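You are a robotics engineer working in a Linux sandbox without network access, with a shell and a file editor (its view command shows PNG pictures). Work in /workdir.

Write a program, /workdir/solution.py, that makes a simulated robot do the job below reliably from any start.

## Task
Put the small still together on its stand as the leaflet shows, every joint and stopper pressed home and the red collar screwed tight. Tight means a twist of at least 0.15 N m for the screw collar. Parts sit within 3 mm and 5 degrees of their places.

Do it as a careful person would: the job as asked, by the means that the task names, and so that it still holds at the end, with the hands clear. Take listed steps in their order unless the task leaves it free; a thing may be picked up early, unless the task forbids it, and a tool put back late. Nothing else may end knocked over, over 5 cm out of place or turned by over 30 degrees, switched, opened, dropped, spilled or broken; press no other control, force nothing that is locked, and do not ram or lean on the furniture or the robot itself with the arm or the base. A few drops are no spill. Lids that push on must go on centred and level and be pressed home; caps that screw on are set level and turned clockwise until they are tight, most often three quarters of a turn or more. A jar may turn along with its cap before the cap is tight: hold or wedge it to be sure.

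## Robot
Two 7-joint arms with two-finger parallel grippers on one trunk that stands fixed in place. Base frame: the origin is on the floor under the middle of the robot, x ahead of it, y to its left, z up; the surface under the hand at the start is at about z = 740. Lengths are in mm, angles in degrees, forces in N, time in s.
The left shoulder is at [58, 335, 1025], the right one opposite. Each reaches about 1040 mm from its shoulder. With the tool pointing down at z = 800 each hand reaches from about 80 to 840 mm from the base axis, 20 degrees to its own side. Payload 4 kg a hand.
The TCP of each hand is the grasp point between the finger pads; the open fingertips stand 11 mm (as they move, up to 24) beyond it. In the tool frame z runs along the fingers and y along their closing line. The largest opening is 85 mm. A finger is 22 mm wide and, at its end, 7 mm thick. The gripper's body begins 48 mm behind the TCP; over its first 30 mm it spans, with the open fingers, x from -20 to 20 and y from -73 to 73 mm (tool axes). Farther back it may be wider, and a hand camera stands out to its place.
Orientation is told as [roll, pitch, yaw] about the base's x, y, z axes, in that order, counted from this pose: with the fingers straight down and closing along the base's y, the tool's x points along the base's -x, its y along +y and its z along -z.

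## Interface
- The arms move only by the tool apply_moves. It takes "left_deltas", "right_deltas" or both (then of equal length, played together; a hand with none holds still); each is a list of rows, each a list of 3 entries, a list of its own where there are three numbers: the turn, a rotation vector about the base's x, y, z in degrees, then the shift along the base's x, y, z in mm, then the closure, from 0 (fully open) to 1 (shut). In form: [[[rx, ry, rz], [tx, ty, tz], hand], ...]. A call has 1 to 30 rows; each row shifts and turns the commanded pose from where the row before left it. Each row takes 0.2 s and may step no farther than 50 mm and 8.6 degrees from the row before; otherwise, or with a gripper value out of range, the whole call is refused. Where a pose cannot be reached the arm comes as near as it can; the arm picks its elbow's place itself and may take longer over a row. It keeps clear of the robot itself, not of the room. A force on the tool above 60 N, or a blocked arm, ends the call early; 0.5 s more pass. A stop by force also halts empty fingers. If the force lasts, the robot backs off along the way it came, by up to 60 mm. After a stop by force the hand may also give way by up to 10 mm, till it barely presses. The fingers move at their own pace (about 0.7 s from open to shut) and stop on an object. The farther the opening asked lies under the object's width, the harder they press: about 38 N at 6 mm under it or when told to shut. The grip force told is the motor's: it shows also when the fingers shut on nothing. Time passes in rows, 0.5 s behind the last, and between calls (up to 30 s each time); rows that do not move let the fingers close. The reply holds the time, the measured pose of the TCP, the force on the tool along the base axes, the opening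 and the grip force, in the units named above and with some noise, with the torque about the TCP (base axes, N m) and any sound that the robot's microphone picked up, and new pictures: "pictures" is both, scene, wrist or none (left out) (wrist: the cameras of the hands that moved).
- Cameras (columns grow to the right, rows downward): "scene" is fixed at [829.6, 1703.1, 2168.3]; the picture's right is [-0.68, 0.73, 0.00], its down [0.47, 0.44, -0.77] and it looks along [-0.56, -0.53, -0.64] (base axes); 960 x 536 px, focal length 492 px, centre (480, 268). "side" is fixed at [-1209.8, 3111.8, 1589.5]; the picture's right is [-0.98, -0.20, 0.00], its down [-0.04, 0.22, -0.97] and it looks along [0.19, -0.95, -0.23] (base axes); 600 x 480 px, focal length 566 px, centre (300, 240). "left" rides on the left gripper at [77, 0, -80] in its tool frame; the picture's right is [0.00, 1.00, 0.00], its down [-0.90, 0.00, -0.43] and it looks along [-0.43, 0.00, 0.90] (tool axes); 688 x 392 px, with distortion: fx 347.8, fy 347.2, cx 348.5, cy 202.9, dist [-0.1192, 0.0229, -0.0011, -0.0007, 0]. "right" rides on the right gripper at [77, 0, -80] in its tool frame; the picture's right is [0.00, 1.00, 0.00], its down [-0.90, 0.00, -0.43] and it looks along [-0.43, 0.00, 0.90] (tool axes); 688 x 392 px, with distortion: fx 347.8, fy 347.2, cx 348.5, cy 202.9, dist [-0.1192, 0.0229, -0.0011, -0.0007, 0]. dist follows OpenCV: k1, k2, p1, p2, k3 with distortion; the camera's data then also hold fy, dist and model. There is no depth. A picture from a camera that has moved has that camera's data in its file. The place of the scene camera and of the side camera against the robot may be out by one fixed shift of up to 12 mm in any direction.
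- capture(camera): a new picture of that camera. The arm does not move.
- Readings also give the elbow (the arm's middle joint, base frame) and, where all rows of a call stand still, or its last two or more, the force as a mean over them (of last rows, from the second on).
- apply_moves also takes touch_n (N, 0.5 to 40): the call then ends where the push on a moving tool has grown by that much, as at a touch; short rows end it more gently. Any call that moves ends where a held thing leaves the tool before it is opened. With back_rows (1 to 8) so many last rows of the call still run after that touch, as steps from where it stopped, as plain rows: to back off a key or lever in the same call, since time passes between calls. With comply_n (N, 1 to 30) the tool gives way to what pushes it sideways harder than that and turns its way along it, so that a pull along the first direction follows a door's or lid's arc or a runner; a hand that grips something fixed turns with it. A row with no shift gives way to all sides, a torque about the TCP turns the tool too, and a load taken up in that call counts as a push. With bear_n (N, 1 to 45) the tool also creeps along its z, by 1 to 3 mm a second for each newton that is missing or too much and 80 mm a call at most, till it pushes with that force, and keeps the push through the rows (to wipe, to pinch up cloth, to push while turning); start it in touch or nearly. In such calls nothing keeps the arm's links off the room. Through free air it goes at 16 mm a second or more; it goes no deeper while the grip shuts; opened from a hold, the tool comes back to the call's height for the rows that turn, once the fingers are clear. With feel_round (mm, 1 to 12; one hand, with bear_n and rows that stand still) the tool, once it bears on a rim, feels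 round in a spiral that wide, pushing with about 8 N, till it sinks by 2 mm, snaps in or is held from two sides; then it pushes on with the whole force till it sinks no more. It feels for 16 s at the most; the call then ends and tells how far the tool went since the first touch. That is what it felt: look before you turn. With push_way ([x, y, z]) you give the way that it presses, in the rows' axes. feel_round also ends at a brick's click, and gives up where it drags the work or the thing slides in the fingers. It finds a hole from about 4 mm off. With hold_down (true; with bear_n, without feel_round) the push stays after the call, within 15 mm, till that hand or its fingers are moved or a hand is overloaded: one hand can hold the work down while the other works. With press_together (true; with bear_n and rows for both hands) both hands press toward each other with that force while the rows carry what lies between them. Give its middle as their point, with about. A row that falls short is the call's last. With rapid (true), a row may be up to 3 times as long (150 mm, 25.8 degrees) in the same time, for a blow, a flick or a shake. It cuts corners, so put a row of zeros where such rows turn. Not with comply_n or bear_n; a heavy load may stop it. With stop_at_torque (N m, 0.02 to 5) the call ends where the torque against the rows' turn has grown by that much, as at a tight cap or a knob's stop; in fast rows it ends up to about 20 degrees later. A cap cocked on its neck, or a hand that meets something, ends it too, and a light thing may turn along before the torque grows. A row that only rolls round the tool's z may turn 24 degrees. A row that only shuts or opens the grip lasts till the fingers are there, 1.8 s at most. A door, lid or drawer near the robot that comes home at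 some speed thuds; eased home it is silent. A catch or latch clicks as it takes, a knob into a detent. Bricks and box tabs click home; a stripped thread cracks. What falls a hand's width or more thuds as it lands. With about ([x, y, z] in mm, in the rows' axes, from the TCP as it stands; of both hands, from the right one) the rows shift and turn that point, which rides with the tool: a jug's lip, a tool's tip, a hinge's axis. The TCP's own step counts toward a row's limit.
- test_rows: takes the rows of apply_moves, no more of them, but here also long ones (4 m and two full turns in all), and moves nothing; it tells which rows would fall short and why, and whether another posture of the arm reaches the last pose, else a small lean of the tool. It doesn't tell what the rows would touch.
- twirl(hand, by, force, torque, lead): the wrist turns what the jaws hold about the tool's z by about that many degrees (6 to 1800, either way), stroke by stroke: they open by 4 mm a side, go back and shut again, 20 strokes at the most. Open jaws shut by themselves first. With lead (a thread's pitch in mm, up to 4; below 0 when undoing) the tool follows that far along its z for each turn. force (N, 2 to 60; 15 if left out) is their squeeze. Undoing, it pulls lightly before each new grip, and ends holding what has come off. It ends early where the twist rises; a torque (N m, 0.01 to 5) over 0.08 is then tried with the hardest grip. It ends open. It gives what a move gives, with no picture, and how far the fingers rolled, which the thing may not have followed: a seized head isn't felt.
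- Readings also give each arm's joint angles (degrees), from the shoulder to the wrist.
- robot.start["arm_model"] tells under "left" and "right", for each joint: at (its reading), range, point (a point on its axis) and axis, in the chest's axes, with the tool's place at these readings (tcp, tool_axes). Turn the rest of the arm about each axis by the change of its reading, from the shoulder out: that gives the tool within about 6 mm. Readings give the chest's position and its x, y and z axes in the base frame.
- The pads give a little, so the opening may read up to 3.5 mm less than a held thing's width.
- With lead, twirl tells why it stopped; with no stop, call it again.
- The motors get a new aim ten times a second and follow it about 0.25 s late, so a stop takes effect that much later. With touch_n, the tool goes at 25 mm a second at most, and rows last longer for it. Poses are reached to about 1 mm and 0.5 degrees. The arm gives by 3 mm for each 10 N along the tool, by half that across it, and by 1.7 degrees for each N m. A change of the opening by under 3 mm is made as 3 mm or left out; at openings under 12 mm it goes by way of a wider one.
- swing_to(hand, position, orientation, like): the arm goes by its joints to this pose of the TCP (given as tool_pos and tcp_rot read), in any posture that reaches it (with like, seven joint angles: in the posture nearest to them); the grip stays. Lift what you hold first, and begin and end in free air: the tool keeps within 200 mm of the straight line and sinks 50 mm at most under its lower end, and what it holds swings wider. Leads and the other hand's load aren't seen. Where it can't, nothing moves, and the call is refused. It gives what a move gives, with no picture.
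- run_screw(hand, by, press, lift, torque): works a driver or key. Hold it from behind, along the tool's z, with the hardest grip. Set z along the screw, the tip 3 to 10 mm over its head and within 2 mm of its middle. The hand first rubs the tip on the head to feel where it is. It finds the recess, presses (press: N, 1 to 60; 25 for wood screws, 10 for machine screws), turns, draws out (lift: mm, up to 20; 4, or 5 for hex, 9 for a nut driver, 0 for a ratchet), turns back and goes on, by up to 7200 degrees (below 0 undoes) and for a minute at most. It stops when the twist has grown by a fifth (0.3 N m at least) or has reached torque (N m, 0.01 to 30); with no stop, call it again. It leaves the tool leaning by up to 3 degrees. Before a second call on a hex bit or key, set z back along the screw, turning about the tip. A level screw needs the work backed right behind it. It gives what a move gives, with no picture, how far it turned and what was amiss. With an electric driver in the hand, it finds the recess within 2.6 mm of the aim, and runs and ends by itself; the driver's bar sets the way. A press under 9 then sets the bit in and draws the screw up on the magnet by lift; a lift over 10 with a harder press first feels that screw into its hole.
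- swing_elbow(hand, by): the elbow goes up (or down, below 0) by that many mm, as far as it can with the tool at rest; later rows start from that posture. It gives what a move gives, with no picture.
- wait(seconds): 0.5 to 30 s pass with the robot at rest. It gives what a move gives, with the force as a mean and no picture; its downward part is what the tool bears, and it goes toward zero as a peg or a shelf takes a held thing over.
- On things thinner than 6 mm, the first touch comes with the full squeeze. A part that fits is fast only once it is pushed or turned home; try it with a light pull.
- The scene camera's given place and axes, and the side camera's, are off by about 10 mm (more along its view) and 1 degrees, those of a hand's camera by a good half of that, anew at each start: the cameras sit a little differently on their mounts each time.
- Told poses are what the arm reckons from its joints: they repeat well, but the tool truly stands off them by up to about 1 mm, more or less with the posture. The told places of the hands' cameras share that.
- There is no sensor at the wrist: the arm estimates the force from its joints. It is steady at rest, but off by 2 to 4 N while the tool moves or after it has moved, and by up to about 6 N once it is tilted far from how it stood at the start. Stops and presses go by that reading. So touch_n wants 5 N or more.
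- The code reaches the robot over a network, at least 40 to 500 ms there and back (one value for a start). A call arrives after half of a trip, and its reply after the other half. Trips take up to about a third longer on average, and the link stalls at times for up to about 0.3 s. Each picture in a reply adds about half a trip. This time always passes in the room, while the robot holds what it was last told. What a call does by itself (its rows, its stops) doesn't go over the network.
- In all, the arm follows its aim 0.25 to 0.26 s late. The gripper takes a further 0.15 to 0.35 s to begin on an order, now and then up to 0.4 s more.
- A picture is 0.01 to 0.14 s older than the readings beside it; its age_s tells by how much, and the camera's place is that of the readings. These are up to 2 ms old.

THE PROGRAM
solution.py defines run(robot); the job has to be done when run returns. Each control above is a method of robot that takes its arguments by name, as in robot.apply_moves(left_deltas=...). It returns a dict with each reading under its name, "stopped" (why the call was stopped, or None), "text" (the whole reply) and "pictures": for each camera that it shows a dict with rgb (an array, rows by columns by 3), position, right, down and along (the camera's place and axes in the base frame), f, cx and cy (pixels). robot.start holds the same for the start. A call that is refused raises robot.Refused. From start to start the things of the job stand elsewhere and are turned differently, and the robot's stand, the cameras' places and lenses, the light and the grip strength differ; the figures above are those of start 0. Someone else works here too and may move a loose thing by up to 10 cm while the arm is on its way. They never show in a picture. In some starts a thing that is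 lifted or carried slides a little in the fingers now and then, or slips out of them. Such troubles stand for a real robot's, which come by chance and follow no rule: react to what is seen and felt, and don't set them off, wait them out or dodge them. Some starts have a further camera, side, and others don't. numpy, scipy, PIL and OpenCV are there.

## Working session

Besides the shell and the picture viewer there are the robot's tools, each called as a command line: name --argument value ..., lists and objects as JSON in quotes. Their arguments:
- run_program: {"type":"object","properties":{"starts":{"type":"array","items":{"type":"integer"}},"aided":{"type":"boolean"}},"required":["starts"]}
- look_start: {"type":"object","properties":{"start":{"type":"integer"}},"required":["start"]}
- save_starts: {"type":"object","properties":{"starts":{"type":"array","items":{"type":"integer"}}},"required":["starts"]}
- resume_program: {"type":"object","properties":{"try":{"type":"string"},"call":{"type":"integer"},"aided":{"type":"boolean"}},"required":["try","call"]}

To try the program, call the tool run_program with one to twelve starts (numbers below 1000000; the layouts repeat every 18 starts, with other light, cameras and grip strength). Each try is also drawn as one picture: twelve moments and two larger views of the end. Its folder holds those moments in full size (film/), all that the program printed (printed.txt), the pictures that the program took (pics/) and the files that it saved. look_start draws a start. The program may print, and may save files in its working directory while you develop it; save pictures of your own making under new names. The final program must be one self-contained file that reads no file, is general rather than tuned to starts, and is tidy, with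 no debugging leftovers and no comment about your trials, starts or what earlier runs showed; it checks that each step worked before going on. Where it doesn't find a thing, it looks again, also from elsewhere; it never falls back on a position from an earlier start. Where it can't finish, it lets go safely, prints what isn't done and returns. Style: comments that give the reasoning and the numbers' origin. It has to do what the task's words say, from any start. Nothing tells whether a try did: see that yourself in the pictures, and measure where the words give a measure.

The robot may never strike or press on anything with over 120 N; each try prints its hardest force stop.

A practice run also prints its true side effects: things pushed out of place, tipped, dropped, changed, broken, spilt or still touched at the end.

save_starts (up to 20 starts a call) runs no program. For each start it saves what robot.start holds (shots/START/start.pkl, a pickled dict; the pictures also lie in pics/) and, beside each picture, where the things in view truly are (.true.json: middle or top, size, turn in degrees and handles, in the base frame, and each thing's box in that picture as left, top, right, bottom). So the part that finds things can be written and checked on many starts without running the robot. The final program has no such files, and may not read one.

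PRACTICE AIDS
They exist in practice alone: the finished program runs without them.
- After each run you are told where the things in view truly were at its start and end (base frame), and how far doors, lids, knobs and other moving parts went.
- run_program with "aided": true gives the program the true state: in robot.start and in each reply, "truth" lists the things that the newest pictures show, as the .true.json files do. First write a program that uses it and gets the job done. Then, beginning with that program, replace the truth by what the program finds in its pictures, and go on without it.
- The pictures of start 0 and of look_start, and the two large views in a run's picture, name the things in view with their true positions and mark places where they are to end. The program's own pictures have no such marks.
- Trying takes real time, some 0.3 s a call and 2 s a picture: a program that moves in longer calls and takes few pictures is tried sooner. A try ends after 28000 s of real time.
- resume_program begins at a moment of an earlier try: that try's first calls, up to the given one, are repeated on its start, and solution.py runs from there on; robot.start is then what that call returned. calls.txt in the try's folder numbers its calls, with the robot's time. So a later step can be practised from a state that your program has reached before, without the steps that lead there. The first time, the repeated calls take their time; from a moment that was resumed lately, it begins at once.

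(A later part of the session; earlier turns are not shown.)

```bash
cd /workdir && cat src/d_things.py && sed -n 255,399p src/e_vision.py
```

```text
# ---------------------------------------------------------------- the things of the job
# Sizes are measured on the parts. A part's frame has its origin at the middle of its lower end and
# its z upward as it sits in the still; x points to its side branch, where it has one.

def cone(z=0.0, x=0.0):
    return rod(z, z + 21, 9.3, "white", x, foot=8.0)


def socket(top, x=0.0, length=22.0, r=12.3):
    return rod(top - length, top, r, "white", x, bore=r - 2.4)


TABLE = 740.0  # told by the task
SPAN = 120.0  # between the two pegs, and so between the bridge's legs
PARTS = {
    "heating block": Shape([rod(0, 40, 28.3, rim="white", bore=22)]),
    "cork mat": Shape([rod(0, 8, 28.8, "brown", bore=8.5)]),
    "flask": Shape([rod(0, 52, 20), rod(52, 61, 16), socket(82)]),
    "cooling block": Shape([rod(0, 38, 25.8, "blue", rim="white", bore=17.5)]),
    "column": Shape([cone(), rod(21, 28, 16.5), rod(28, 130, 11.5), socket(151)]),
    "receiver": Shape([rod(0, 44, 16), socket(68)]),
    "gauze": Shape([rod(0, 88, 6.8, "copper")]),
    "adaptor": Shape([cone(), rod(21, 40, 12), socket(61), tube((10, 0, 28), (44, 0, 28), 5),
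                      rod(22, 39, 10, x=45), socket(56, x=45, length=17, r=10.2)]),
    "sleeve": Shape([rod(0, 65, 21.9, "yellow", rim="white", bore=14.7)]),
    "condenser": Shape([cone(), rod(21, 88, 16), socket(109), *(tube((16, 0, z), (29.7, 0, z), 3.6, "green") for z in (32.4, 75))],
                       probes=[((0, 0, z), "blue") for z in range(35, 80, 6)]),
    "drying tube": Shape([rod(0, 16, 7.2, "white", foot=6.3), rod(16, 55, 11), rod(20, 50, 9.2, "brown"), rod(55, 69, 9)]),
    "bridge": Shape([cone(), rod(21, 40, 12), socket(60, length=20), tube((10, 0, 29), (110, 0, 49), 6),
                     cone(7, SPAN), rod(28, 67, 12, x=SPAN), rod(67, 80, 9, x=SPAN)]),
    "plug": Shape([rod(0.5, 10, 4.8, "green"), rod(10, 21.8, 8.8, "green")]),
    "bush": Shape([rod(0, 14, 6.3, "white", bore=3.3)]),
    "stopper": Shape([rod(0, 17, 6.9, "purple", foot=5.9), rod(17, 30.8, 11.5, "purple")]),
    "collar": Shape([rod(0, 21, 13, "red", rim="white", bore=4.2)]),
    "thermometer": Shape([rod(0, 46, 3), rod(46, 56, 7, "black"), rod(56, 103, 2.7, "white")]),
}
PARTS["flask"].band(39.5, 43.5, 20, "red")  # this tells it from the receiver
for _name, _radius in (("heating block", 28.3), ("cooling block", 25.8)):
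    PARTS[_name].underside(_radius, 8.5)
# Of the metal block on its side, only what faces up is bright: the upper half and the lower walls of both holes.
LYING_BLOCK = Shape([rod(0, 40, 28.3)])
LYING_BLOCK.band(0, 40, 28.3, "white")
for _v in level(np.arange(-30, 31, 12.0)):
    LYING_BLOCK.corner(22 * _v + 40 * Z, Z, -_v, "black", FACE)
    LYING_BLOCK.corner(8.5 * _v, -Z, -_v, "black", FACE)
    LYING_BLOCK.probes += [(z * Z - 28.3 * _v, "white" if 0 < z < 40 else "not white") for z in (-8, 4, 20, 36, 48)]
LYING_BLOCK.groups += 1
HOT_TIP = np.array([SPAN, 0, 7])  # the end of the bridge's cone for the column
SQUAT = ("heating block", "cork mat", "cooling block")  # they go over a peg
BRANCHED = ("adaptor", "condenser", "bridge")  # all others are round about their z
# Tilt and roll of the rests that are not plain: on both ends, on a branch, on a thicker end.
RESTS = {"adaptor": [(29, 0), (90, 87), (90, -87)], "bridge": [(3, 0), (90, 90), (90, -90)], "column": [(92, 0)],
         "condenser": [(90, roll) for roll in (66, -66, 85, -85)], "stopper": [(72, 0)], "cork mat": []}
IN_RACK = {"gauze": 4.0, "thermometer": 4.0, "bush": 26.0, "collar": 26.0}  # their lower ends above the table

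# The stand and the racks have their origin on the table under their middle and their length along y.
STAND_TOP, RACK_TOP = 20.5, 26.0
STAND = Shape(boxes=[Solids.box((-50, -125, 0), (50, 125, STAND_TOP)), Solids.box((-12, -146, 0), (12, 146, 9)),
                     *(Solids.cylinder((0, y, 0), (0, y, 37), 8) for y in (SPAN / 2, -SPAN / 2))])
STAND.circle(np.array([0, SPAN / 2, STAND_TOP]), Z, -36, "white", FACE)
STAND.slab(49.75, 124.5, STAND_TOP, "white", "white")
STAND.probes += [((x * s, y * t, STAND_TOP), "not white") for x, y in ((68, 90), (36, 142)) for s in (1, -1) for t in (1, -1)]


def rack(half_x, half_y):
    shape = Shape(boxes=[Solids.box((-half_x, -half_y, 0), (half_x, half_y, RACK_TOP))])
    shape.slab(half_x + 0.1, half_y + 0.1, RACK_TOP, "white", "brown")
    shape.probes += [((0, s * (half_y + 15), RACK_TOP), "not brown") for s in (1, -1)]
    shape.probes += [((s * (half_x + 15), y, RACK_TOP), "not brown") for s in (1, -1) for y in (-80, 80)]
    return shape


LONG_RACK, WIDE_RACK = rack(28, 140), rack(58, 125)

# The leaflet's origin is the middle of its lower edge; it leans away from the robot.
LEAN = turn([0, 28.8, 0])
LEAFLET = Shape(boxes=[Solids.box((0, -210, 0), (8, 210, 298)).at(pose(LEAN)), Solids.box((0, -210, -5), (195, 210, 2)),
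                       Solids.box((60, -180, 0), (195, 180, 110))])
LEAFLET.line((0, -200, 0), (0, 200, 0), -LEAN[:, 0], -LEAN[:, 2], "white", 24)
for _y in (-210, 210):
    LEAFLET.line(LEAN @ (0, _y, 10), LEAN @ (0, _y, 150), -LEAN[:, 0], np.sign(_y) * Y, "white", 10)
LEAFLET.probes += [(LEAN @ (0, y, z), "white") for y in (-204, -100, 0, 100, 204) for z in (6, 60)]
LEAFLET.probes += [((-6, y, 0), "not white") for y in (-190, -100, 0, 100, 190)]
LEAFLET.probes += [((10, y, 20), "not white") for y in (-220, 220)]
FIXTURES = {"stand": STAND, "leaflet": LEAFLET, "wide rack": WIDE_RACK, "long rack": LONG_RACK}
SHAPES = {**FIXTURES, **PARTS}


def seen_as(name, T):
    return LYING_BLOCK if name == "heating block" and abs(T[2, 2]) < 0.3 else SHAPES[name]


# The pieces by which a part may be held, as numbers of its rods; and for a grasp of a short part from
# end to end, the heights of its ends and the radius of the smaller one.
HANDLES = {"heating block": [0], "cork mat": [0], "flask": [0, 2], "cooling block": [0], "column": [0, 2, 3],
           "receiver": [0, 1], "gauze": [0], "adaptor": [0, 2, 5], "sleeve": [0], "condenser": [0, 1, 2],
           "drying tube": [1, 3], "bridge": [2, 3, 5], "plug": [1], "bush": [0], "stopper": [1], "collar": [0],
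           "thermometer": [1, 2]}
ENDS = {"plug": (0.5, 21.8, 4.8), "stopper": (0, 30.8, 5.9), "bush": (0, 14, 6.3), "drying tube": (0, 69, 6.3),
        "adaptor": (0, 61, 8), "collar": (0, 21, 9), "cork mat": (0, 8, 28), "heating block": (0, 40, 28),
        "cooling block": (0, 38, 25)}


# How far under a part's width the fingers are sent. The foam has to stay round; the rubber gets 14 N, enough
# to keep it from tipping at a touch but too little to wring it askew; all other parts get the full squeeze.
SQUEEZE = {**dict.fromkeys(PARTS, 15.0), "sleeve": 4.5, "bush": 5.5}
PLAY = ("stand", "heating block", "cork mat", "cooling block", "gauze", "sleeve")  # not centred by a joint


@dataclass
class Step:
    """The part goes straight down onto or into its base, till its origin is at seat in the base's frame."""
    name: str
    base: str
    seat: tuple
    depth: float  # how far the two overlap then
    press: float = 0.0  # the push that sends a joint or stopper home
    yaw: float = None  # the heading of a branched part's x
    short: float = 0.0  # how far above its seat the fingers have to let go of it


# The leaflet's order. A ground joint snaps home at about 16 N.
STEPS = [
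    Step("heating block", "stand", (0, SPAN / 2, STAND_TOP + 1.5), 15),
    Step("cork mat", "stand", (0, -SPAN / 2, STAND_TOP + 1.5), 15),
    Step("flask", "heating block", (0, 0, 14), 26),
    Step("cooling block", "stand", (0, -SPAN / 2, STAND_TOP + 9.5), 7),
    Step("column", "flask", (0, 0, 61), 21, press=25),
    Step("receiver", "cooling block", (0, 0, 14), 24),
    Step("gauze", "column", (0, 0, 28.5), 122.5, short=46),
    Step("adaptor", "receiver", (0, 0, 47), 21, press=25, yaw=-90),
    Step("sleeve", "column", (0, 0, 28), 123),
    Step("condenser", "adaptor", (0, 0, 40), 21, press=25, yaw=0),
    Step("drying tube", "adaptor", (45, 0, 40), 16, press=25),
    Step("bridge", "condenser", (0, 0, 88.5), 21, press=25, yaw=90),
    Step("plug", "drying tube", (0, 0, 59), 10, press=25),
    Step("bush", "bridge", (SPAN, 0, 75), 5),
    Step("stopper", "bridge", (0, 0, 43), 17, press=25),
    Step("collar", "bridge", (SPAN, 0, 70.3), 19, short=7.5),
    Step("thermometer", "collar", (0, 0, -27), 48),
]


# ---------------------------------------------------------------- the hand

OPEN = 85.0
CAMERA = pose(frame([-0.4305, 0, 0.9026], Y), [77, 0, -80])  # a hand's camera, as the task gives it


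def fingertip(gap):
    """How far the fingertips stand beyond the TCP: a 57.5 mm link carries them from 11 to 24 mm."""
    return np.sqrt(57.5 ** 2 - (gap / 2 - 5.5) ** 2) - 33.0


def hand_solids(gap):
    tip, solids = fingertip(gap), []
    for s in (1, -1):
        y = s * gap / 2
        solids += [Solids.box((-11, y, tip - 38), (11, y + s * 7.5, tip)),
                   Solids.box((-8, y, tip - 50), (8, y + s * 14, tip - 5)),
                   Solids.box((-20, y, tip - 62), (20, y + s * 18, tip - 37)),
                   Solids.box((-14, y, tip - 85), (14, y + s * 32, tip - 42)),
                   Solids.box((-20, s * 8, -80), (20, y + s * 14, tip - 58))]
    return Solids.union([*solids, Solids.cylinder((0, 0, -330), (0, 0, -70), 46)])


def finger_shape(gap):
    """The dark outline of the pads and the light strips on their sides, as the hand's camera sees them."""
    tip, shape = fingertip(gap), Shape()
    for s in (1, -1):
        y = s * gap / 2
        shape.line((-7, y, tip), (7, y, tip), -s * Y, Z, "black", 5)
        shape.line((-11, y, tip - 28), (-11, y, tip - 5), -s * Y, -X, "black", 7)
        shape.line((11, y + s * 1.5, tip - 34), (11, y + s * 1.5, tip - 5), X, -s * Y, "white", 7)
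        shape.line((11, y + s * 6.6, tip - 34), (11, y + s * 6.6, tip - 12), X, s * Y, "white", 6)
        shape.line((11, y + s * 3, tip - 37.5), (11, y + s * 6, tip - 37.5), X, -Z, "white", 3)
    return shape
            found.append((score[k], T[k]))
            score = score * (np.linalg.norm(marks - marks[k], axis=-1).max(-1) > 9)
        return found


def calibrate(views, things, reaches=(8, 6, 4, 3, 2, 2, 2)):
    """Fits both cameras' mounts, both arms' shifts and the poses of these things (pairs of shape and
    pose) to all views at once. The hand's own fingers tell where its camera sits, the things seen from
    several places how it is turned. Returns the poses."""
    eyes = list({id(v.eye): v.eye for v in views}.values())
    poses = [T for _, T in things]
    count = 9 * len(eyes) + 6 * len(things)
    for reach in reaches:
        A, b = np.zeros((count, count)), np.zeros(count)
        for view in views:
            k, R, place = 9 * eyes.index(view.eye), view.tool[:3, :3], view.camera[:3, 3]
            hand = hand_solids(view.gap).at(view.tool)
            for i, (shape, T) in enumerate([(finger_shape(view.gap), view.tool), *zip((s for s, _ in things), poses)]):
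                e = find_edges(shape, T[None], view, reach, hand if i else None)
                J = np.zeros((e.offset.shape[1], count))
                J[:, k:k + 6] = -(e.slopes(place[None])[0].reshape(-1, 2, 3) @ R).reshape(-1, 6)
                if i:
                    J[:, k + 6:k + 9] = -e.ways[0]
                    J[:, 9 * len(eyes) + 6 * i - 6:][:, :6] = e.slopes(T[None, :3, 3])[0]
                w = (e.agreement(0.5 + 0.5 * reach) / e.size ** 2)[0]
                A, b = A + (J.T * w) @ J, b + (J.T * w) @ e.offset[0]
        for n, eye in enumerate(eyes):
            # The task gives about 6 mm and 0.6 degrees for a mount and 1 mm for an arm.
            k = 9 * n
            A[k:k + 9, k:k + 9] += block_diag(doubt(0.6, 0.6, 6, 6), np.eye(3) * 2)
            b[k:k + 9] -= np.concatenate([doubt(0.6, 0.6, 6, 6) @ twist(eye.mount, CAMERA, (0, 0, 0)), 2 * eye.shift])
        for n, T in enumerate(poses):
            k = 9 * len(eyes) + 6 * n
            # The first thing stands on the table, whose height fixes how far the cameras sit behind the fingers.
            sure = doubt(0.02, 5, 10, 10 if n else 0.05)
            A[k:k + 6, k:k + 6] += sure
            b[k:k + 6] -= sure @ np.append(np.cross(Z, T[:3, 2]), (T[2, 3] - TABLE) * Z)
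        step = np.linalg.solve(A, b)
        for n, eye in enumerate(eyes):
            eye.mount = nudged(eye.mount, step[9 * n:9 * n + 6], eye.mount[:3, 3])
            eye.shift = eye.shift + step[9 * n + 6:9 * n + 9]
        poses = [nudged(T, s, T[:3, 3]) for T, s in zip(poses, step[9 * len(eyes):].reshape(-1, 6))]
    return poses


def rough_mount(views):
    """A first guess at a camera's place from its views of the fingers: the shift, out of all within 28 mm,
    that puts most of their edges on edges of the pictures. Gives the share of those edges."""
    eye = views[0].eye
    for span, step, reach in ((28, 4.0, 7), (4, 1.0, 3)):
        shifts = np.array(list(itertools.product(np.arange(-span, span + step, step), repeat=3)))
        edges = [find_edges(finger_shape(view.gap), view.tool @ pose(p=-shifts), view, reach) for view in views]
        share = np.concatenate([e.agreement(1.5 * reach) for e in edges], 1).mean(1)
        eye.mount = shifted(eye.mount, shifts[np.argmax(share)])
    return share.max()


def resting(name, tilt, roll, floor):
    """The pose in which a part, rolled about its z and then tilted, touches a level floor."""
    R = turn([0, tilt, 0]) @ turn([0, 0, roll])
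    return pose(R, (0, 0, floor - (PARTS[name].hull @ R.T)[:, 2].min()))


def usual_rests(name, table):
    """The ways in which a part stands or lies by itself, on the table or in its rack."""
    rests = [resting(name, *way, table) for way in [(0, 0), *RESTS.get(name, [(90, 0)])]]
    return rests + ([pose(p=(0, 0, table + IN_RACK[name]))] if name in IN_RACK else [])


def raised_rests(name, table):
    """The same on top of a rack or the stand."""
    return usual_rests(name, table + (RACK_TOP + STAND_TOP) / 2)


def odd_rests(name, table):
    """All other ways, in steps that the edge fit can bridge: leaning, or up on something."""
    rolls = np.arange(0, 360, 30.0) if name in BRANCHED else [0.0]
    return [resting(name, tilt, roll, table + up)
            for tilt in np.arange(0, 181, 15.0) for roll in (rolls if 0 < tilt < 180 else [0.0]) for up in (0, 8, 16, 24)]


def colour_match(shape, T, views):
    """For each pose, the share of its probes that show their colour in the views."""
    points = carry(T, [p for p, colour in shape.probes if colour in COLOURS])
    bits = np.array([COLOURS.index(colour) for _, colour in shape.probes if colour in COLOURS])
    yes, known = np.zeros((2, len(T)))
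    for view in views:
        pixels, inside, _ = view.project(points)
        u, v = np.moveaxis(np.round(pixels * inside[..., None]).astype(int), -1, 0)
        inside &= ~view.blind[v, u]
        yes += (inside * (view.classes[v, u] >> bits & 1)).sum(1)
        known += inside.sum(1)
    return yes / (known + 1)


def search(shape, volume, rests, sure, screens=None, taken=Solids(), yaws=np.arange(0, 360, 5.0), most=24):
    """Poses of a shape in the volume's views, the best first, each with a score from 0 to 1."""
    guesses = sorted((g for rest in rests for g in volume.guesses(shape, rest, yaws, taken)), key=lambda g: -g[0])
    if not guesses:
        return []
    T0 = np.array([T for _, T in guesses[:most]])
    T, agree, seen = fit(shape, T0, volume.views, sure, screens)
    # A fit that had to leave its rest by far has taken another thing for this one.
    strain = np.einsum("ni,ij,nj->n", *(lambda t: (t, sure, t))(twist(T, T0, shape.middle)))
    score = np.exp(np.log((agree + 1) / (seen + 6)).mean(1)) * np.sqrt(colour_match(shape, T, volume.views)) / (1 + strain / 60)
    return [(score[i], T[i]) for i in np.argsort(-score)]


def both_ways(score, T, views):
    """Of the receiver only the socket has clear edges, and that is the same from both ends. Gives the find and
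    its mirror image, weighted by how much the body's rings of graduation make the pictures ripple there."""
    if T[2, 2] > 0.8:
        return [(score, T)]
    socket_, ripple = PARTS["receiver"].rods[1], np.full(2, 1e-3)
    ways = T @ pose(turn([NONE, 180 * X]), [NONE, socket_.a + socket_.b])
    for view in views:
        pixels, inside, _ = view.project(carry(ways, np.outer(np.arange(0, 40, 1.0), Z)))
        # One strong edge of some other thing mustn't count for more than a ring.
        ripple += inside.all() * np.minimum(np.abs(np.diff(np.log(view.sample(pixels)[..., 0] + 10), 2)), 0.1).sum(1)
    return list(zip(score * ripple / ripple.max(), ways))


def share_out(candidates):
    """Picks from these triples of score, name and pose one for each part, so that no two run through each
    other and the sum of the scores is highest. The frosted joints of all glass parts look alike, so a
    part that explains more of them counts for more."""
    worth = np.array([score * (1 + 0.3 * PARTS[name].groups) for score, name, _ in candidates])
    clash = np.array([[name == other for _, other, _ in candidates] for _, name, _ in candidates])
    cores = [carry(T, PARTS[name].core) for _, name, T in candidates]
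    for row, (_, name, T) in zip(clash, candidates):
        depth = PARTS[name].solids.at(T).distance(np.concatenate(cores), 1)
        row |= np.minimum.reduceat(depth, np.cumsum([0, *map(len, cores[:-1])])) < -2
    clash, order = clash | clash.T, list(np.argsort(-worth))

    def greedy(order):
        chosen, free = [], np.ones(len(worth), bool)
        for k in order:
            if free[k]:
                chosen, free = [*chosen, k], free & ~clash[k]
        return chosen
    best = greedy(order)
    # Each candidate in turn is given the first choice.
    for k in order:
        best = max(best, greedy([k, *best, *order]), key=lambda chosen: worth[chosen].sum())
    return [candidates[k] for k in best]
```

```bash
cd /workdir && cat src/g_plan.py
```

```text
# ---------------------------------------------------------------- choosing grasps
# Costs have no unit: 1 is about as bad as a tool that leans by 60 degrees, or 8 mm less room than one would like.

BACK = 50.0  # how far a hand starts behind its grasp, and lifts a part before it carries it
HOVER = 14.0  # a part is lined up this far above the mouth that it goes into


@dataclass
class Grasps:
    """Tool poses in a part's frame, with the width held, the opening on the way there and a cost."""
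    T: np.ndarray
    width: np.ndarray
    opening: np.ndarray
    cost: np.ndarray

    def __getitem__(self, which):
        return Grasps(self.T[which], self.width[which], self.opening[which], self.cost[which])

    def by_size(self):
        for width, opening in set(zip(self.width, self.opening)):
            yield width, opening, np.flatnonzero((self.width == width) & (self.opening == opening))


@dataclass
class Move:
    """A way to take a part from where it is to the pose goal."""
    arm: Arm
    grasp: Grasps
    goal: np.ndarray
    cost: float


def distinct(T):
    """The different ones among the poses, and which of these each pose is."""
    keys = np.round(T[..., :3, :].reshape(-1, 12) + 0.003, 2) @ np.sqrt(np.arange(2.5, 14))
    _, first, which = np.unique(keys, return_index=True, return_inverse=True)
    return T.reshape(-1, 4, 4)[first], which.reshape(T.shape[:-2])


def across(length, width):
    """Grasps that close along y on a handle that runs up the z axis, and their costs. Each slants against
    the handle, which at some place crosses the pads' middle line at some depth behind their tips, or runs
    along the pads. Then it may be off their middle, so that they get at a part that lies against a rack."""
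    tip = fingertip(width)
    slant, place, depth, flip, aside = (a.ravel() for a in np.meshgrid(
        np.radians(np.arange(0, 181, 15)), np.arange(length + 6, -7, -max(3.0, length / 9)), (1, 4, 6, 8, 12, 17), (1, -1), (0, 4, -4, 7.5, -7.5)))
    z, aside = -np.stack([np.sin(slant), 0 * slant, np.cos(slant)], -1), aside * (np.sin(slant) < 0.1)
    G = distinct(pose(frame(z, np.cross(np.outer(flip, Y), z)), np.outer(place, Z) + np.outer(aside, X) - (tip - depth)[:, None] * z))[0]
    x, _, behind = np.moveaxis(carry(inverse(G), np.outer(np.arange(0.25, length, 0.5), Z)) - tip * Z, -1, 0)
    touch = (np.abs(x) < 10.5) & (behind < -0.5) & (behind > -36)
    line = 0.5 * touch.sum(1)
    # A long line of touch in the pads' outer half holds best; from a very short one a part may spring out.
    off = np.hypot(*(np.sum(touch * v, 1) / (2 * line + 1e-9) for v in (x, behind + 11)))
    holds = line > min(3.9, 0.42 * length)
    return G[holds], (np.maximum(0, 16 - line) / 8 + np.maximum(0, 7 - line) / 2 + off / 15)[holds]


def grasps(name, T):
    """All grasps of a part at T that come from above and close within 30 degrees of level."""
    shape, handles, found = PARTS[name], [], []
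    for r in (shape.rods[k] for k in HANDLES[name]):
        up = T[2, :3] if angle_between(T[2, :3], r.b - r.a) % 172 > 8 else X
        handles.append((pose(frame(r.b - r.a, up), r.a) @ spin(np.arange(0, 360, 15.0)), np.linalg.norm(r.b - r.a),
                        r.ra + r.rb, 1.5 * (r.ra != r.rb or r.b[0] == 45)))
    if name in ENDS:
        low, high, radius = ENDS[name]
        up = unit(T[2, :3] * (1, 1, 0) + 1e-6 * X)
        handles.append((pose(frame(up, np.cross(Z, up)), (low + high) / 2 * Z - radius * up) @ spin(np.array([0, 180.0])),
                        2 * radius, high - low, 1.0))
    for frames, length, width, dislike in handles:
        G, cost = across(length, width)
        G = frames[:, None] @ G
        lever = np.linalg.norm(carry(G, [(0, 0, fingertip(width) - 11)])[..., 0, :] - shape.middle, axis=-1)
        roll, down = np.abs(T[2] @ G)[..., 1], -(T[2] @ G)[..., 2]
        able, cost = (roll < 0.53) & (down > -0.1), cost + dislike + lever / 80 + 2 * roll
        # The fingers come 6 mm off either side, or where there is no room for that, 3 mm.
        found += [(G[able], np.full(able.sum(), width), np.full(able.sum(), width + spare), cost[able] + extra)
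                  for spare, extra in ((12, 0.0), (6, 1.5))]
    return Grasps(*(np.concatenate(column) for column in zip(*found)))


def tilt_cost(tool_z):
    return (np.degrees(np.arccos(np.clip(-tool_z, -1, 1))) / 60) ** 2


def pick_way(T):
    """The tool's poses on the way to the grasp T and up from it."""
    return np.array([*(T @ pose(p=-back * Z) for back in (BACK, 30, 15, 6, 0)), *(shifted(T, up * Z) for up in (10, 25, BACK))])


def place_way(T, rise):
    """The tool's poses on the way down to T from that much higher, and back out from there."""
    return np.array([*(shifted(T, up * Z) for up in np.linspace(rise, 0, 6)), *(T @ pose(p=-back * Z) for back in (6, 15, 25))])


class Planner:
    """Finds out how a part can be moved among the other things."""

    def __init__(self, name, arms, bench, things, shunned):
        self.name, self.arms, self.bench, self.things, self.shunned = name, arms, bench, things, shunned

    def costs(self, grasps, places):
        """For each arm, grasp and pose of the part, what it costs to have the hand there."""
        costs = np.full((len(self.arms), len(grasps.T), len(places)), np.inf)
        for width, opening, some in grasps.by_size():
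            T, which = distinct(places @ grasps.T[some, None])
            balls, cost = hand_balls(width, opening), np.full((len(self.arms), len(T)), np.inf)
            able = np.flatnonzero(room_for(balls, T, self.bench, 5) > 1.0)
            room = room_for(balls, T[able], self.things, 12)
            able, room = able[room > 0.8], room[room > 0.8]
            # An arm that reaches over to the other side crowds the other arm.
            cost[:, able] = [arm.strain(T[able]) + np.maximum(0, -arm.sign * T[able, 1, 3]) / 250 for arm in self.arms]
            cost[:, able] += (12 - room) / 8 + tilt_cost(T[able, 2, 2])
            # A hand that lies nearly flat on the table leaves its body too little room.
            cost += 8 * ((T[:, 2, 2] > -0.45) & (T[:, 2, 3] < TABLE + 45))
            for bad in self.shunned:
                cost += 3 * (np.abs((T - bad) * (60, 60, 60, 1)).max((1, 2)) < 20)
            costs[:, some] = cost[:, which]
        return costs

    def batches(self, T, goals):
        """The grasps that the hand can make on the part itself, the most promising first, each batch
        with the least that a move by one of them can cost."""
        every = grasps(self.name, T)
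        ups = np.unique(np.round(goals[:, 2, :3], 2), axis=0)
        least = every.cost + tilt_cost(every.T[:, :3, 2] @ T[2, :3]) + tilt_cost(every.T[:, :3, 2] @ ups.T).min(1)
        for batch in np.split(np.argsort(least), 300 * 2 ** np.arange(8)):
            some = every[batch]
            able = np.zeros(len(batch), bool)
            for width, opening, i in some.by_size():
                i = i[room_for(hand_balls(width), T @ some.T[i], self.bench, 5) > 1.0]
                able[i] = room_for(hand_balls(width + 1.5, opening), some.T[i], PARTS[self.name].solids, 5) > 0
                # An open finger that is still close to a branch or a nipple may catch on it as it leaves.
                spare = min(5, (opening - width) / 2)
                some.cost[i] += spare - room_for(hand_balls(opening), some.T[i], PARTS[self.name].solids, spare)
            if able.any():
                yield some[able], least[batch[0]]

    def guess(self, starts, goals, worst=9.0):
        """For each of several starts that differ by place and heading alone, about what a move from there costs."""
        best = np.full(len(starts), np.inf)
        for some, least in self.batches(starts[0], goals):
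            if least + 1 > min(worst, np.median(best), best.min() + 2):
                break
            costs = some.cost + self.costs(some, goals).min(2)
            few = np.argsort(costs.min(0))[:200]
            best = np.minimum(best, (costs[:, few, None] + self.costs(some[few], starts)).min((0, 1)))
        return best

    def move(self, T, goals, rise, dislike=0.0, worst=16.0):
        """The cheapest Move from T to one of the goals, coming down from rise above it, or None.
        With no rise, the part is only held."""
        best = Move(None, None, None, worst)
        # The less a part is turned, the shorter is its way through the air.
        dislike = dislike + np.linalg.norm(turn_of(goals[:, :3, :3] @ T[:3, :3].T), axis=1) / 300
        for some, least in self.batches(T, goals):
            if least + 1 + np.min(dislike) > best.cost:
                break
            first = some.cost + self.costs(some, T[None])[..., 0]
            able = (first < best.cost).any(0)
            costs = first[:, able, None] + self.costs(some[able], goals) + dislike
            for _ in range(40):
                if costs.min(initial=np.inf) > best.cost:
                    break
                best = min(best, self.try_cheapest(costs, some[able], T, goals, rise), key=lambda move: move.cost)
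        return best if best.arm else None

    def by_way_of(self, T, places, dislike, goals, rise, worst):
        """The cheapest Move to one of these places from which another leads on to the goals, or None.
        Its cost is that of both."""
        onward, sure = self.guess(places, goals), np.zeros(len(places), bool)
        for _ in range(8):
            move = self.move(T, places, HOVER, dislike + onward, worst)
            if not move:
                return None
            k = np.argmin(np.abs(places - move.goal).sum((1, 2)))
            if sure[k]:
                return move
            then = self.move(move.goal, goals, rise)
            sure[k], extra = True, then.cost - onward[k] if then else np.inf
            if extra < 1:
                return move
            # Places with the same heading are most likely as much worse than they seemed.
            alike = np.abs(places - move.goal)[:, :3, :3].max((1, 2)) < 0.01
            onward += np.where(alike & ~sure, min(extra, 6), 0)
            onward[k] += extra
        return None

    def try_cheapest(self, costs, some, T, goals, rise):
        """Goes through the whole ways of the cheapest entry in costs, and takes it out."""
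        a, g, k = np.unravel_index(np.argmin(costs), costs.shape)
        move, grasp = Move(self.arms[a], some[g], goals[k], costs[a, g, k]), some.T[g]
        world = Solids.union([self.bench, self.things])
        for at, way, empty, others in ((T, pick_way(T @ grasp)[:None if rise else 5], slice(5), T[None]),
                                       (goals[k], place_way(goals[k] @ grasp, rise), slice(6, None), goals)):
            clear = min(room_for(hand_balls(some.opening[g]), way[empty], Solids.union([world, PARTS[self.name].solids.at(at)])).min(),
                        room_for(hand_balls(some.width[g]), way, world).min()) > 0.5
            extra = max(0, move.arm.reach(way[None], world)[1][0] - move.arm.strain(at @ grasp)) if clear else np.inf
            move.cost += extra
            if extra > 0.5:
                # What is wrong with this pose is most likely wrong with those right beside it, too.
                apart = np.abs((others @ some.T[:, None] - at @ grasp) * (60, 60, 60, 1)).max((-1, -2))
                costs[a] += np.where(apart < (12 if clear else 2), extra, 0)
        costs[a, g, k] = np.inf
        return move
```

```bash
cd /workdir && sed -n 1,400p src/i_job.py
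```

```text
# ---------------------------------------------------------------- handling a part

STANDING = ("heating block", "cork mat", "flask", "cooling block", "receiver", "sleeve", "bridge", "stopper", "plug", "bush", "collar")
TOUCH = 6.0  # N; the force is reckoned from the joints, so a lighter touch can't be told


def upright(T):
    """The pose with the same origin and heading whose z is straight up."""
    return pose(frame(Z, T[:3, 0]), T[:3, 3])


class Handler(Bench):
    """Takes parts up, carries them and puts them down on the table."""

    def __init__(self, robot):
        super().__init__(robot)
        self.shunned = []  # tool poses from which a try has failed
        self.inspected = None  # the part that a close look has just found

    def planner(self, name, things=None, arms=None):
        return Planner(name, arms or self.arms, self.room, things or self.things(name), self.shunned)

    def free_spots(self, name):
        """Two places on either side where a part and a hand have most room, within easy reach."""
        grid = np.array([(x, y, self.table + 10) for x in range(340, 661, 20) for y in range(-480, 481, 20)])
        stand = self.places["stand"][:3, 3]
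        room = np.minimum(self.things(name).distance(grid), np.minimum(grid[:, 0] - stand[0] + 320, grid[:, 1] - stand[1] + 560))
        worth, spots = np.minimum(room, 150) - np.hypot(grid[:, 0] - 460, np.abs(grid[:, 1]) - 260) / 8, []
        for side in (1, -1, 1, -1):
            spots.append(grid[np.argmax(np.where(side * grid[:, 1] > 0, worth, -np.inf))] * (1, 1, 0))
            worth[np.linalg.norm(grid[:, :2] - spots[-1][:2], axis=1) < 120] = -1e3
        return np.array(spots)

    def spread(self, name, rest):
        """The free places on the table for a part in that rest, turned all ways, and their costs."""
        turned = spin(np.arange(0, 360, 30.0)) @ shifted(rest, -carry(rest, [PARTS[name].middle])[0] * (1, 1, 0))
        places = shifted(turned[:, None], self.free_spots(name)).reshape(-1, 4, 4)
        room = room_for(part_balls(name), places, self.things(name))
        return places[room > 15], (40 - room[room > 15]) / 25

    def table_places(self, name, T, count=1):
        """Sets of poses in which a part that is now at T can be left on the table, each with their costs:
        standing, and in so many of the ways of lying that are nearest to T."""
        rests = usual_rests(name, self.table)
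        lying = sorted((rest for rest in rests[1:] if rest[2, 2] < 0.5), key=lambda rest: -rest[2, :3] @ T[2, :3])
        sets = [self.spread(name, rest) for rest in ([rests[name == "bridge"]] if name in STANDING else []) + lying[:count]]
        return [(places, cost + 0.5 * (places[0, 2, 2] > 0.5 and bool(lying))) for places, cost in sets if len(places)]

    def pick(self, name, move):
        """Takes the part, after making sure that it is still there, and lifts it."""
        arm, grasp, views = move.arm, move.grasp, []
        self.shunned.append(self.places[name] @ grasp.T)
        arm.set_gap(grasp.opening)
        self.go(arm, pick_way(self.places[name] @ grasp.T))
        start = arm.T
        try:
            for back in (14, 0):
                views.append(self.view(arm))
                T, score = self.measure(name, self.places[name], views, doubt(1, 4, 3, 1))
                say("  seen", score, carry(T, [PARTS[name].middle]) - carry(self.places[name], [PARTS[name].middle]), off(name, T))
                # Glass seen along its axis shows little; then the close look's place is kept.
                if score > 0.35:
                    self.places[name] = at_rest(name, T, self.table)
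                elif score < 0.08 or back and self.inspected != name:
                    raise Trouble(f"the {name} isn't where it was")
                # A tilted arm may feel a touch where there is none, so only the third one counts.
                T = self.places[name] @ grasp.T @ pose(p=-back * Z)
                if all(arm.move(T, step=5 if back else 2, touch=10) for _ in range(3)):
                    raise Trouble(f"the hand met something on its way to the {name}")
            arm.set_gap(max(0, grasp.width - SQUEEZE[name]))
            say("  grip", arm.gap, grasp.width, arm.force)
            if not -6 < arm.gap - grasp.width < 3 or arm.squeeze < 2:
                raise Trouble(f"the fingers didn't get hold of the {name}")
        except Trouble:
            arm.set_gap(grasp.opening)
            arm.move(start, step=8)
            self.inspect(name)
            self.inspected = name
            raise
        # The fingers push the part to the middle between them.
        grip = inverse(arm.T) @ self.places.pop(name)
        arm.holds, arm.grip, self.inspected = name, shifted(grip, -(grip @ grasp.T)[1, 3] * Y), None
        self.shunned.pop()
        arm.move(shifted(arm.T, BACK * Z), step=8)

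    def in_hand(self, arm, own, views):
        """Measures how the part sits in the fingers, which it may have slid through, and tells whether it
        was seen. The hand's own view helps to tell what has happened; the other hand's give the place."""
        name, grasp, T = arm.holds, inverse(arm.grip), arm.T @ arm.grip
        axes, roll = block_diag(arm.T[:3, :3], arm.T[:3, :3]), np.append(T[:3, 2], NONE) * np.radians(4) * (name in BRANCHED)

        def sure(*spread):
            spread = axes @ np.diag(np.append(np.radians(spread[:3]), spread[3:]) ** 2) @ axes.T
            return np.linalg.inv(spread + np.outer(roll, roll))
        rolls = spin(np.array([0, 5, -5.0] if name in ("adaptor", "condenser") else [0.0]))
        found, score = self.measure(name, T, [own, *views], sure(0.25, 0.4, 0.25, 2, 2, 2), rolls)
        # Between flat pads a part can turn about their closing line and slide along them, and little else.
        slides = [NONE, 7 * X, -7 * X, 7 * Z, -7 * Z] if score < 0.45 else [NONE]
        if score < 0.25:
            slides += list(np.outer((14, 21, 28), unit(-arm.T[2, :3] * (1, 0, 1))))
        tries = np.array([grasp @ pose(turn(angle * Y), slide) @ arm.grip for angle in (0, 6, -6, 14, -14) for slide in slides])
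        slid, slid_score = self.measure(name, T, [own, *views], sure(1, 5, 1, 4, 2, 4), (tries[:, None] @ rolls).reshape(-1, 4, 4))
        say("  held", score, twist(found, T, NONE) * np.repeat([57.3, 1], 3), slid_score, twist(slid, T, NONE) * np.repeat([57.3, 1], 3))
        # A part with few edges in sight can seem to fit a little better when askew, so that has to be a good fit.
        if slid_score > score + 0.06 and (slid_score > 0.45 or score < 0.25):
            found, score = slid, slid_score
        refit = self.measure(name, found, views, sure(0.25, 0.4, 0.25, 2, 2, 2))
        found, score = refit if refit[1] > 0.25 else (found, score)
        say("  ->", score, off(name, found))
        # The fingers hide so much of the bush that, but for a good fit, its place is known better from the pick.
        if score > (0.55 if name == "bush" else 0.25):
            arm.grip = inverse(arm.T) @ found
        return score > 0.25 or name == "bush"

    def bring(self, arm, goals, rise, first=None):
        """Carries the held part to rise above first, or else above the best of the goals that the hand
        can get to as it now holds it. Gives the pose taken."""
        held = Grasps(inverse(arm.grip)[None], np.array([arm.gap]), np.array([arm.gap + 6]), np.zeros(1))
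        costs = self.planner(arm.holds, arms=[arm]).costs(held, goals)[0, 0]
        others = [goals[k] for k in np.argsort(costs)[:6] if np.isfinite(costs[k])]
        for goal in others if first is None else [first, *others]:
            with contextlib.suppress(NoWay):
                self.go(arm, place_way(goal @ held.T[0], rise))
                return goal
        raise NoWay(f"the {arm.holds} can't be brought to its place")

    def lower(self, arm, T, lowest=-3.0, step=1.0):
        """Goes down till it touches or is lowest above T; gives how far above T it then is."""
        arm.move(shifted(T, lowest * Z), step, TOUCH)
        say("  low", arm.T[2, 3] - T[2, 3], arm.force)
        return arm.T[2, 3] - T[2, 3]

    def release(self, arm, opening):
        """Opens the fingers and draws them back. What load was left on them makes the arm spring as they
        open, which is taken back first."""
        T = arm.T
        arm.set_gap(opening)
        if np.linalg.norm(arm.T[:3, 3] - T[:3, 3]) > 0.7:
            arm.move(T)
        arm.back_off(self.world(arm))

    def let_go(self, arm, name, opening):
        self.places[name], arm.holds = arm.T @ arm.grip, None
        self.release(arm, opening)

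    def put_down(self, arm, move=None):
        """Leaves the held part on the table, at the move's goal if there is one."""
        name, sets = arm.holds, self.table_places(arm.holds, arm.T @ arm.grip, 4)
        try:
            goal = self.bring(arm, np.concatenate([np.zeros((0, 4, 4)), *(places for places, _ in sets)]), HOVER + 10, move and move.goal)
        except NoWay:
            # Then it is set down as it hangs under the hand, and may topple.
            down = pose(turn(np.outer(np.arange(0, 360, 45.0), Z))[:, None] @ TOOL_DOWN, self.free_spots(name))
            reach = (arm.balls()[:, 2] + arm.balls()[:, 3]).max()
            goal = self.bring(arm, shifted(down.reshape(-1, 4, 4), (self.table + reach + 2) * Z) @ arm.grip, HOVER + 10)
        self.in_hand(arm, self.view(arm), self.look(arm.other, carry(arm.T @ arm.grip, PARTS[name].marks), 2, name))
        T = goal @ inverse(arm.grip)
        arm.settle(shifted(T, 15 * Z))
        self.lower(arm, T)
        self.let_go(arm, name, move.grasp.opening if move else arm.gap + 10)
        self.places[name] = goal
        # Out of its usual rests it won't have stayed as it was left.
        if at_rest(name, goal, self.table) is goal:
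            self.inspect(name)
            self.inspected = name

    def way_aside(self, name, things=None):
        """The cheapest Move that takes a part to a free place on the table, or None."""
        planner, T, best = self.planner(name, things), self.places[name], None
        for places, cost in self.table_places(name, T):
            best = planner.move(T, places, HOVER, cost, best.cost if best else 16.0) or best
        # Failing that, a part that stands on its head is tipped by over 50 degrees, from where it topples onto its
        # side; or else it is left the same way up as it is.
        rests = [resting(name, tilt, 0, self.table) for tilt in (105, 120) if T[2, 2] < -0.5]
        for rest in (*rests, shifted(T, (self.table - carry(T, PARTS[name].hull)[:, 2].min()) * Z)):
            places, cost = self.spread(name, rest)
            if not best and len(places):
                best = planner.move(T, places, HOVER, cost)
        return best

    def set_aside(self, names):
        """Moves the first of these parts that can be moved, and tells whether there was one."""
        for name in names:
            if move := self.way_aside(name):
                say("aside", name, move.arm.side, move.cost, move.goal[:3, 3])
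                self.pick(name, move)
                self.put_down(move.arm, move)
                return True
        return False

    def near(self, name, poses, within):
        """The other loose parts that come so near to this one at any of the poses, the nearest first."""
        room = {other: room_for(part_balls(name), poses, PARTS[other].solids.at(self.places[other]), 200).min()
                for other in self.loose() if other != name}
        return sorted((other for other in room if room[other] < within), key=room.get)


# ---------------------------------------------------------------- building the still

IN_STILL = doubt(0.2, 1, 2, 1.5)  # a part that stands in the still, as the other hand's camera sees it
TOWER = ("receiver", "adaptor", "condenser", "drying tube")  # joined to each other, but loose in their block
ASIDES = np.array([NONE, *(1.3 * level(np.arange(0, 360, 90.0)))])  # a cone finds its socket from 1.5 mm off
TIGHT = 0.3  # N m; twice what the task asks, since the torque is only reckoned from the joints
PITCH = 2.4  # the collar sinks by 7.5 mm in a little over three turns


class Job(Handler):
    """Fits the parts in the leaflet's order. A part is fitted once it has been let go of in its place, and
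    home once that has been heard, felt or seen."""

    def __init__(self, robot):
        super().__init__(robot)
        self.unfound, self.home, self.placer = set(), set(), self.arms[0]  # placer: the arm last at the still
        self.screwed = 0.0  # how far the collar has been turned

    def seat(self, step):
        """The part's pose in the finished still."""
        base = self.places["stand"] if step.base == "stand" else self.seat(next(s for s in STEPS if s.name == step.base))
        return pose(turn((step.yaw or 0) * Z), carry(base, [step.seat])[0])

    def goals(self, step):
        """The poses in which the fingers may let go of the part, and their costs. The adaptor may go in any
        way round, since the receiver can be turned with it afterwards; the condenser has to match it."""
        angles = np.arange(0, 360 if step.yaw is None or step.name == "adaptor" else 1, 15.0)
        if step.name == "condenser":
            angles += heading(self.places["adaptor"][:3, 0]) + 90
        return shifted(self.seat(step), step.short * Z) @ spin(angles), (step.name == "adaptor") * np.sqrt(np.abs(wrap(angles)) / 45)

    def cornered(self):
        """The loose parts near the stand that a hand could hardly get at once the still has grown."""
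        places, names = dict(self.places), []
        for step in STEPS:
            if step.name in self.loose():
                things = Solids.union(SHAPES[name].solids.at(T) for name, T in places.items() if name != step.name)
                off_stand = carry(inverse(places["stand"]) @ places[step.name], PARTS[step.name].marks)
                if np.abs(off_stand[:, 1]).min() < 240 and off_stand[:, 0].max() > -150:
                    later, now = self.way_aside(step.name, things), self.way_aside(step.name)
                    say("  cornered?", step.name, now and now.cost, later and later.cost)
                    if now and (not later or later.cost > max(6, now.cost + 2.5)):
                        names.append(step.name)
            places[step.name] = self.seat(step)
        return names

    def plan(self, step):
        """The next Move for this step, or None, and whether it brings the part to its seat. Where no one
        grasp serves well at both ends, the part stops over on the table."""
        name, rise = step.name, step.depth - step.short + HOVER
        planner, T, (goals, dislike) = self.planner(name), self.places[name], self.goals(step)
        best = direct = planner.move(T, goals, rise, dislike)
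        if not direct or direct.cost > 6:
            for places, cost in self.table_places(name, T):
                best = planner.by_way_of(T, places, cost + 2.5, goals, rise, best.cost if best else 25.0) or best
        return best, best is direct

    def pieces(self, names, T):
        """The rods of these parts, in the frame T."""
        return [replace(r, **dict(zip("ab", carry(inverse(T) @ self.places[name], [r.a, r.b])))) for name in names for r in PARTS[name].rods]

    def tower_foot(self):
        """The frame of the cold tower: the middle of its foot, with x toward the side arm."""
        return pose(self.places["adaptor"][:3, :3], self.places["receiver"][:3, 3])

    def move_tower(self, foot):
        change = foot @ inverse(self.tower_foot())
        self.places.update({name: change @ self.places[name] for name in TOWER if name in self.fitted})

    def sight_tower(self, views):
        """Measures how the cold tower is turned and how it leans; its block leaves it 5 degrees for that."""
        names, foot = [name for name in TOWER if name in self.fitted], self.tower_foot()
        tries = pose(turn(list(itertools.product((0, 2, -2), (0, 2, -2, 4), (0, 6, -6)))))
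        found, score = best_fit(Shape(self.pieces(names, foot)), foot, views, doubt(1.5, 4, 2, 1.5), self.screens(*names), tries)
        if score > 0.3:
            self.move_tower(found)
        say("  tower", score, heading(found[:3, 0]), angle_between(found[:3, 2], Z), off(names[-1], self.places[names[-1]]))
        return score > 0.3

    def sight_side_arm(self, views):
        """What stands on the side arm tells the tower's heading best, but has too few edges to count in the
        fit of the whole; so it is fitted by itself."""
        names, foot = [name for name in TOWER if name in self.fitted], self.tower_foot()
        side = Shape([r for r in self.pieces(names, foot) if min(r.a[0], r.b[0]) > 40])
        found, score = best_fit(side, foot, views, doubt(0.2, 1, 3, 0.7), self.screens(*names), spin(np.arange(-9, 10, 3.0)))
        if score > 0.3:
            self.move_tower(foot @ spin(heading(carry(inverse(foot) @ found, [side.middle])[0])))
        say("  side arm", score, heading(self.tower_foot()[:3, 0]), TRUTH.get("vent adaptor", {}).get("yaw"))

    def mouth(self, base, point, views):
        """Where the views show this point of the base, or None. All joined pieces right under it count,
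        since the mouth itself may be clear glass."""
        shape, T, names = SHAPES[base], self.places[base], [base]
        if base not in PLAY:
            T, point = T @ pose(p=point), NONE
            under = {name: [r for r in self.pieces([name], T) if np.abs([r.a[:2], r.b[:2]]).max() < 5 and r.b[2] > -80]
                     for name in self.fitted if name not in PLAY}
            shape, names = Shape(sum(under.values(), [])), [name for name in under if under[name]]
        found, score = best_fit(shape, T, views, doubt(0.02, 0.2, 2, 1) if base == "stand" else IN_STILL, self.screens(*names), pose(p=3 * ASIDES))
        say("  mouth", score, (carry(found, [point]) - carry(T, [point]))[0])
        return carry(found, [point])[0] if score > 0.3 else None

    def line_up(self, arm, step, goal):
        """Has the other hand's camera look at the held part and the mouths under it from two sides, so that
        its own errors are the same for both. Gives the tool's pose with the part on its seat, and the base's mouth."""
        name, views, own = step.name, [], self.view(arm)
        mouths, anchor = [(step.base, step.seat + step.depth * Z)], step.depth * Z
        if name == "bridge":
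            mouths, anchor = [*mouths, ("column", PARTS["column"].marks[-1])], anchor + HOT_TIP
        for lowest in (25, 15):
            points = [carry(self.places[base], [point])[0] - 15 * Z for base, point in mouths]
            views += self.look(arm.other, [*points, *carry(arm.T @ arm.grip, PARTS[name].marks)], 2, name, *dict(mouths), lowest=lowest)
            if name == "bridge":
                self.sight_tower(views)
            found = [self.mouth(base, point, views) for base, point in mouths]
            if self.in_hand(arm, own, views) and all(point is not None for point in found):
                R = (goal if name in BRANCHED else upright(arm.T @ arm.grip))[:3, :3]
                return pose(R, found[-1] - R @ anchor) @ inverse(arm.grip), found[0]
        raise Trouble(f"the {name} and its seat can't be made out")

    def hook(self, arm, seated, mouth):
        """The drying tube makes the cold tower lean. So the bridge is tipped by 6 degrees, which lets its cold
        cone go 8 mm into that tower while the hot one stays 4.5 mm over the column, and draws the tower
        upright. Gives the tool's pose for that, or None if the cone didn't go in."""
        bridge = seated @ arm.grip
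        R = turn(-6 * bridge[:3, 1]) @ bridge[:3, :3]
        for aside in ASIDES:
            T = pose(R, mouth + aside - 8 * Z) @ inverse(arm.grip)
            arm.settle(shifted(T, 12 * Z))
            if self.lower(arm, T, 0) < 2.5:
                return pose(R, carry(bridge, [HOT_TIP])[0] + (21 + 4.5) * Z - R @ HOT_TIP) @ inverse(arm.grip)
            arm.move(shifted(T, 12 * Z), step=2)
        return None

    def enter(self, arm, step, seated, start):
        """Lowers the held part from start and presses it home, if it is a joint. Tells whether it is in;
        where it has landed on the rim, it goes back."""
        snaps = arm.snaps
        arm.settle(start)
        # The bridge's cones have to go halfway in without a touch; else one of them is beside its socket.
        if step.name != "bridge" or self.lower(arm, seated, 12) < 13.2:
            left = self.lower(arm, seated, step.short - 3, 1 if step.depth < 50 else 2)
            if step.press and left < step.depth - 1.7 and arm.snaps == snaps:
                arm.press(step.press, max(left, 1) + 3)
                left = arm.T[2, 3] - seated[2, 3]
            if arm.snaps > snaps:
                self.home.add(step.name)
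            if step.name in self.home or left < step.depth * (0.25 if step.name == "bridge" else 0.5 if step.press or step.depth < 16 else 0.75):
                return True
        arm.move(start, step=2)
        return False

    def insert(self, arm, step, goal):
        """Puts the held part on its seat. Where it lands on the rim instead, it tries the spots round about,
        and then looks again and tries spots farther out."""
        for asides in (ASIDES, 2 * ASIDES, 2 * ASIDES @ turn(45 * Z)):
            (seated, mouth), inside = self.line_up(arm, step, goal), False
            try:
                arm.settle(shifted(seated, np.clip(arm.T[2, 3] - seated[2, 3], step.depth + 4, step.depth + HOVER) * Z))
                start = self.hook(arm, seated, mouth) if step.name == "bridge" else shifted(seated, (step.depth + 4) * Z)
                inside = start is not None and any(self.enter(arm, step, shifted(seated, aside), shifted(start, aside)) for aside in asides)
            finally:
                if not inside:
                    arm.move(shifted(arm.T, max(0, seated[2, 3] + step.depth + HOVER - arm.T[2, 3]) * Z), step=5)
            if inside:
                return
        self.shunned.append(seated)
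        raise Trouble(f"the {step.name} doesn't go onto its seat")

    def add(self, step, move):
        """Carries the held part to the still and leaves it in its place."""
        name, arm = step.name, move.arm
        goal = self.bring(arm, self.goals(step)[0], step.depth - step.short + HOVER, move.goal)
        try:
            self.insert(arm, step, goal)
        except Trouble as trouble:
            # A part that slips out right over its seat most likely lands there, and is checked like any other.
            say("!!", trouble)
            if arm.holds:
                raise
        self.fitted.append(name)
        self.let_go(arm, name, move.grasp.opening)
        self.places[name] = pose(upright(self.places[name])[:3, :3], self.seat(step)[:3, 3])
        if name == "bridge":
            self.move_tower(upright(self.tower_foot()))
        self.placer = arm

    def over(self, point, gap, opening, tilts, angle=0.0, shun_right=0.0):
        """Brings a hand over that point of the still, with room to turn by angle about it. Gives its arm,
        and the tool's pose with the middle between the fingertips at the point."""
        R = (turn(np.outer(np.arange(0, 360, 15.0), Z))[:, None] @ turn(np.outer(tilts, Y)) @ TOOL_DOWN).reshape(-1, 3, 3)
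        T, arms = pose(R, point - fingertip(gap) * R[:, :, 2]), self.arms
        turns = pose(p=point) @ spin(np.linspace(0, angle, 1 + int(np.ceil(abs(angle) / 15)))) @ pose(p=-point)
        # The top of the still is near the end of an upright hand's reach; there the way down has to be short.
        T, rise = np.tile(T, (2, 1, 1)), np.repeat([28, 10], len(T))
        ways = np.concatenate([shifted(T[:, None], np.multiply.outer(np.outer(rise, (1, 0.4)), Z)), turns @ T[:, None]], 1)
        # What the hand holds turns with it, so on that way only the column can be in its way.
        room = np.minimum(room_for(hand_balls(opening), ways[:, :3], self.things(), 20).min(1) + 3,
                          room_for(hand_balls(opening), ways[:, 2:], PARTS["column"].solids.at(self.places["column"]), 20).min(1))
        cost = np.where(room > 1, (20 - room) / 8 + 20 * tilt_cost(T[:, 2, 2]) + 2 * (rise < 28), np.inf)
        found = [arm.reach(ways, Solids.union([self.room, self.things()])) for arm in arms]
```

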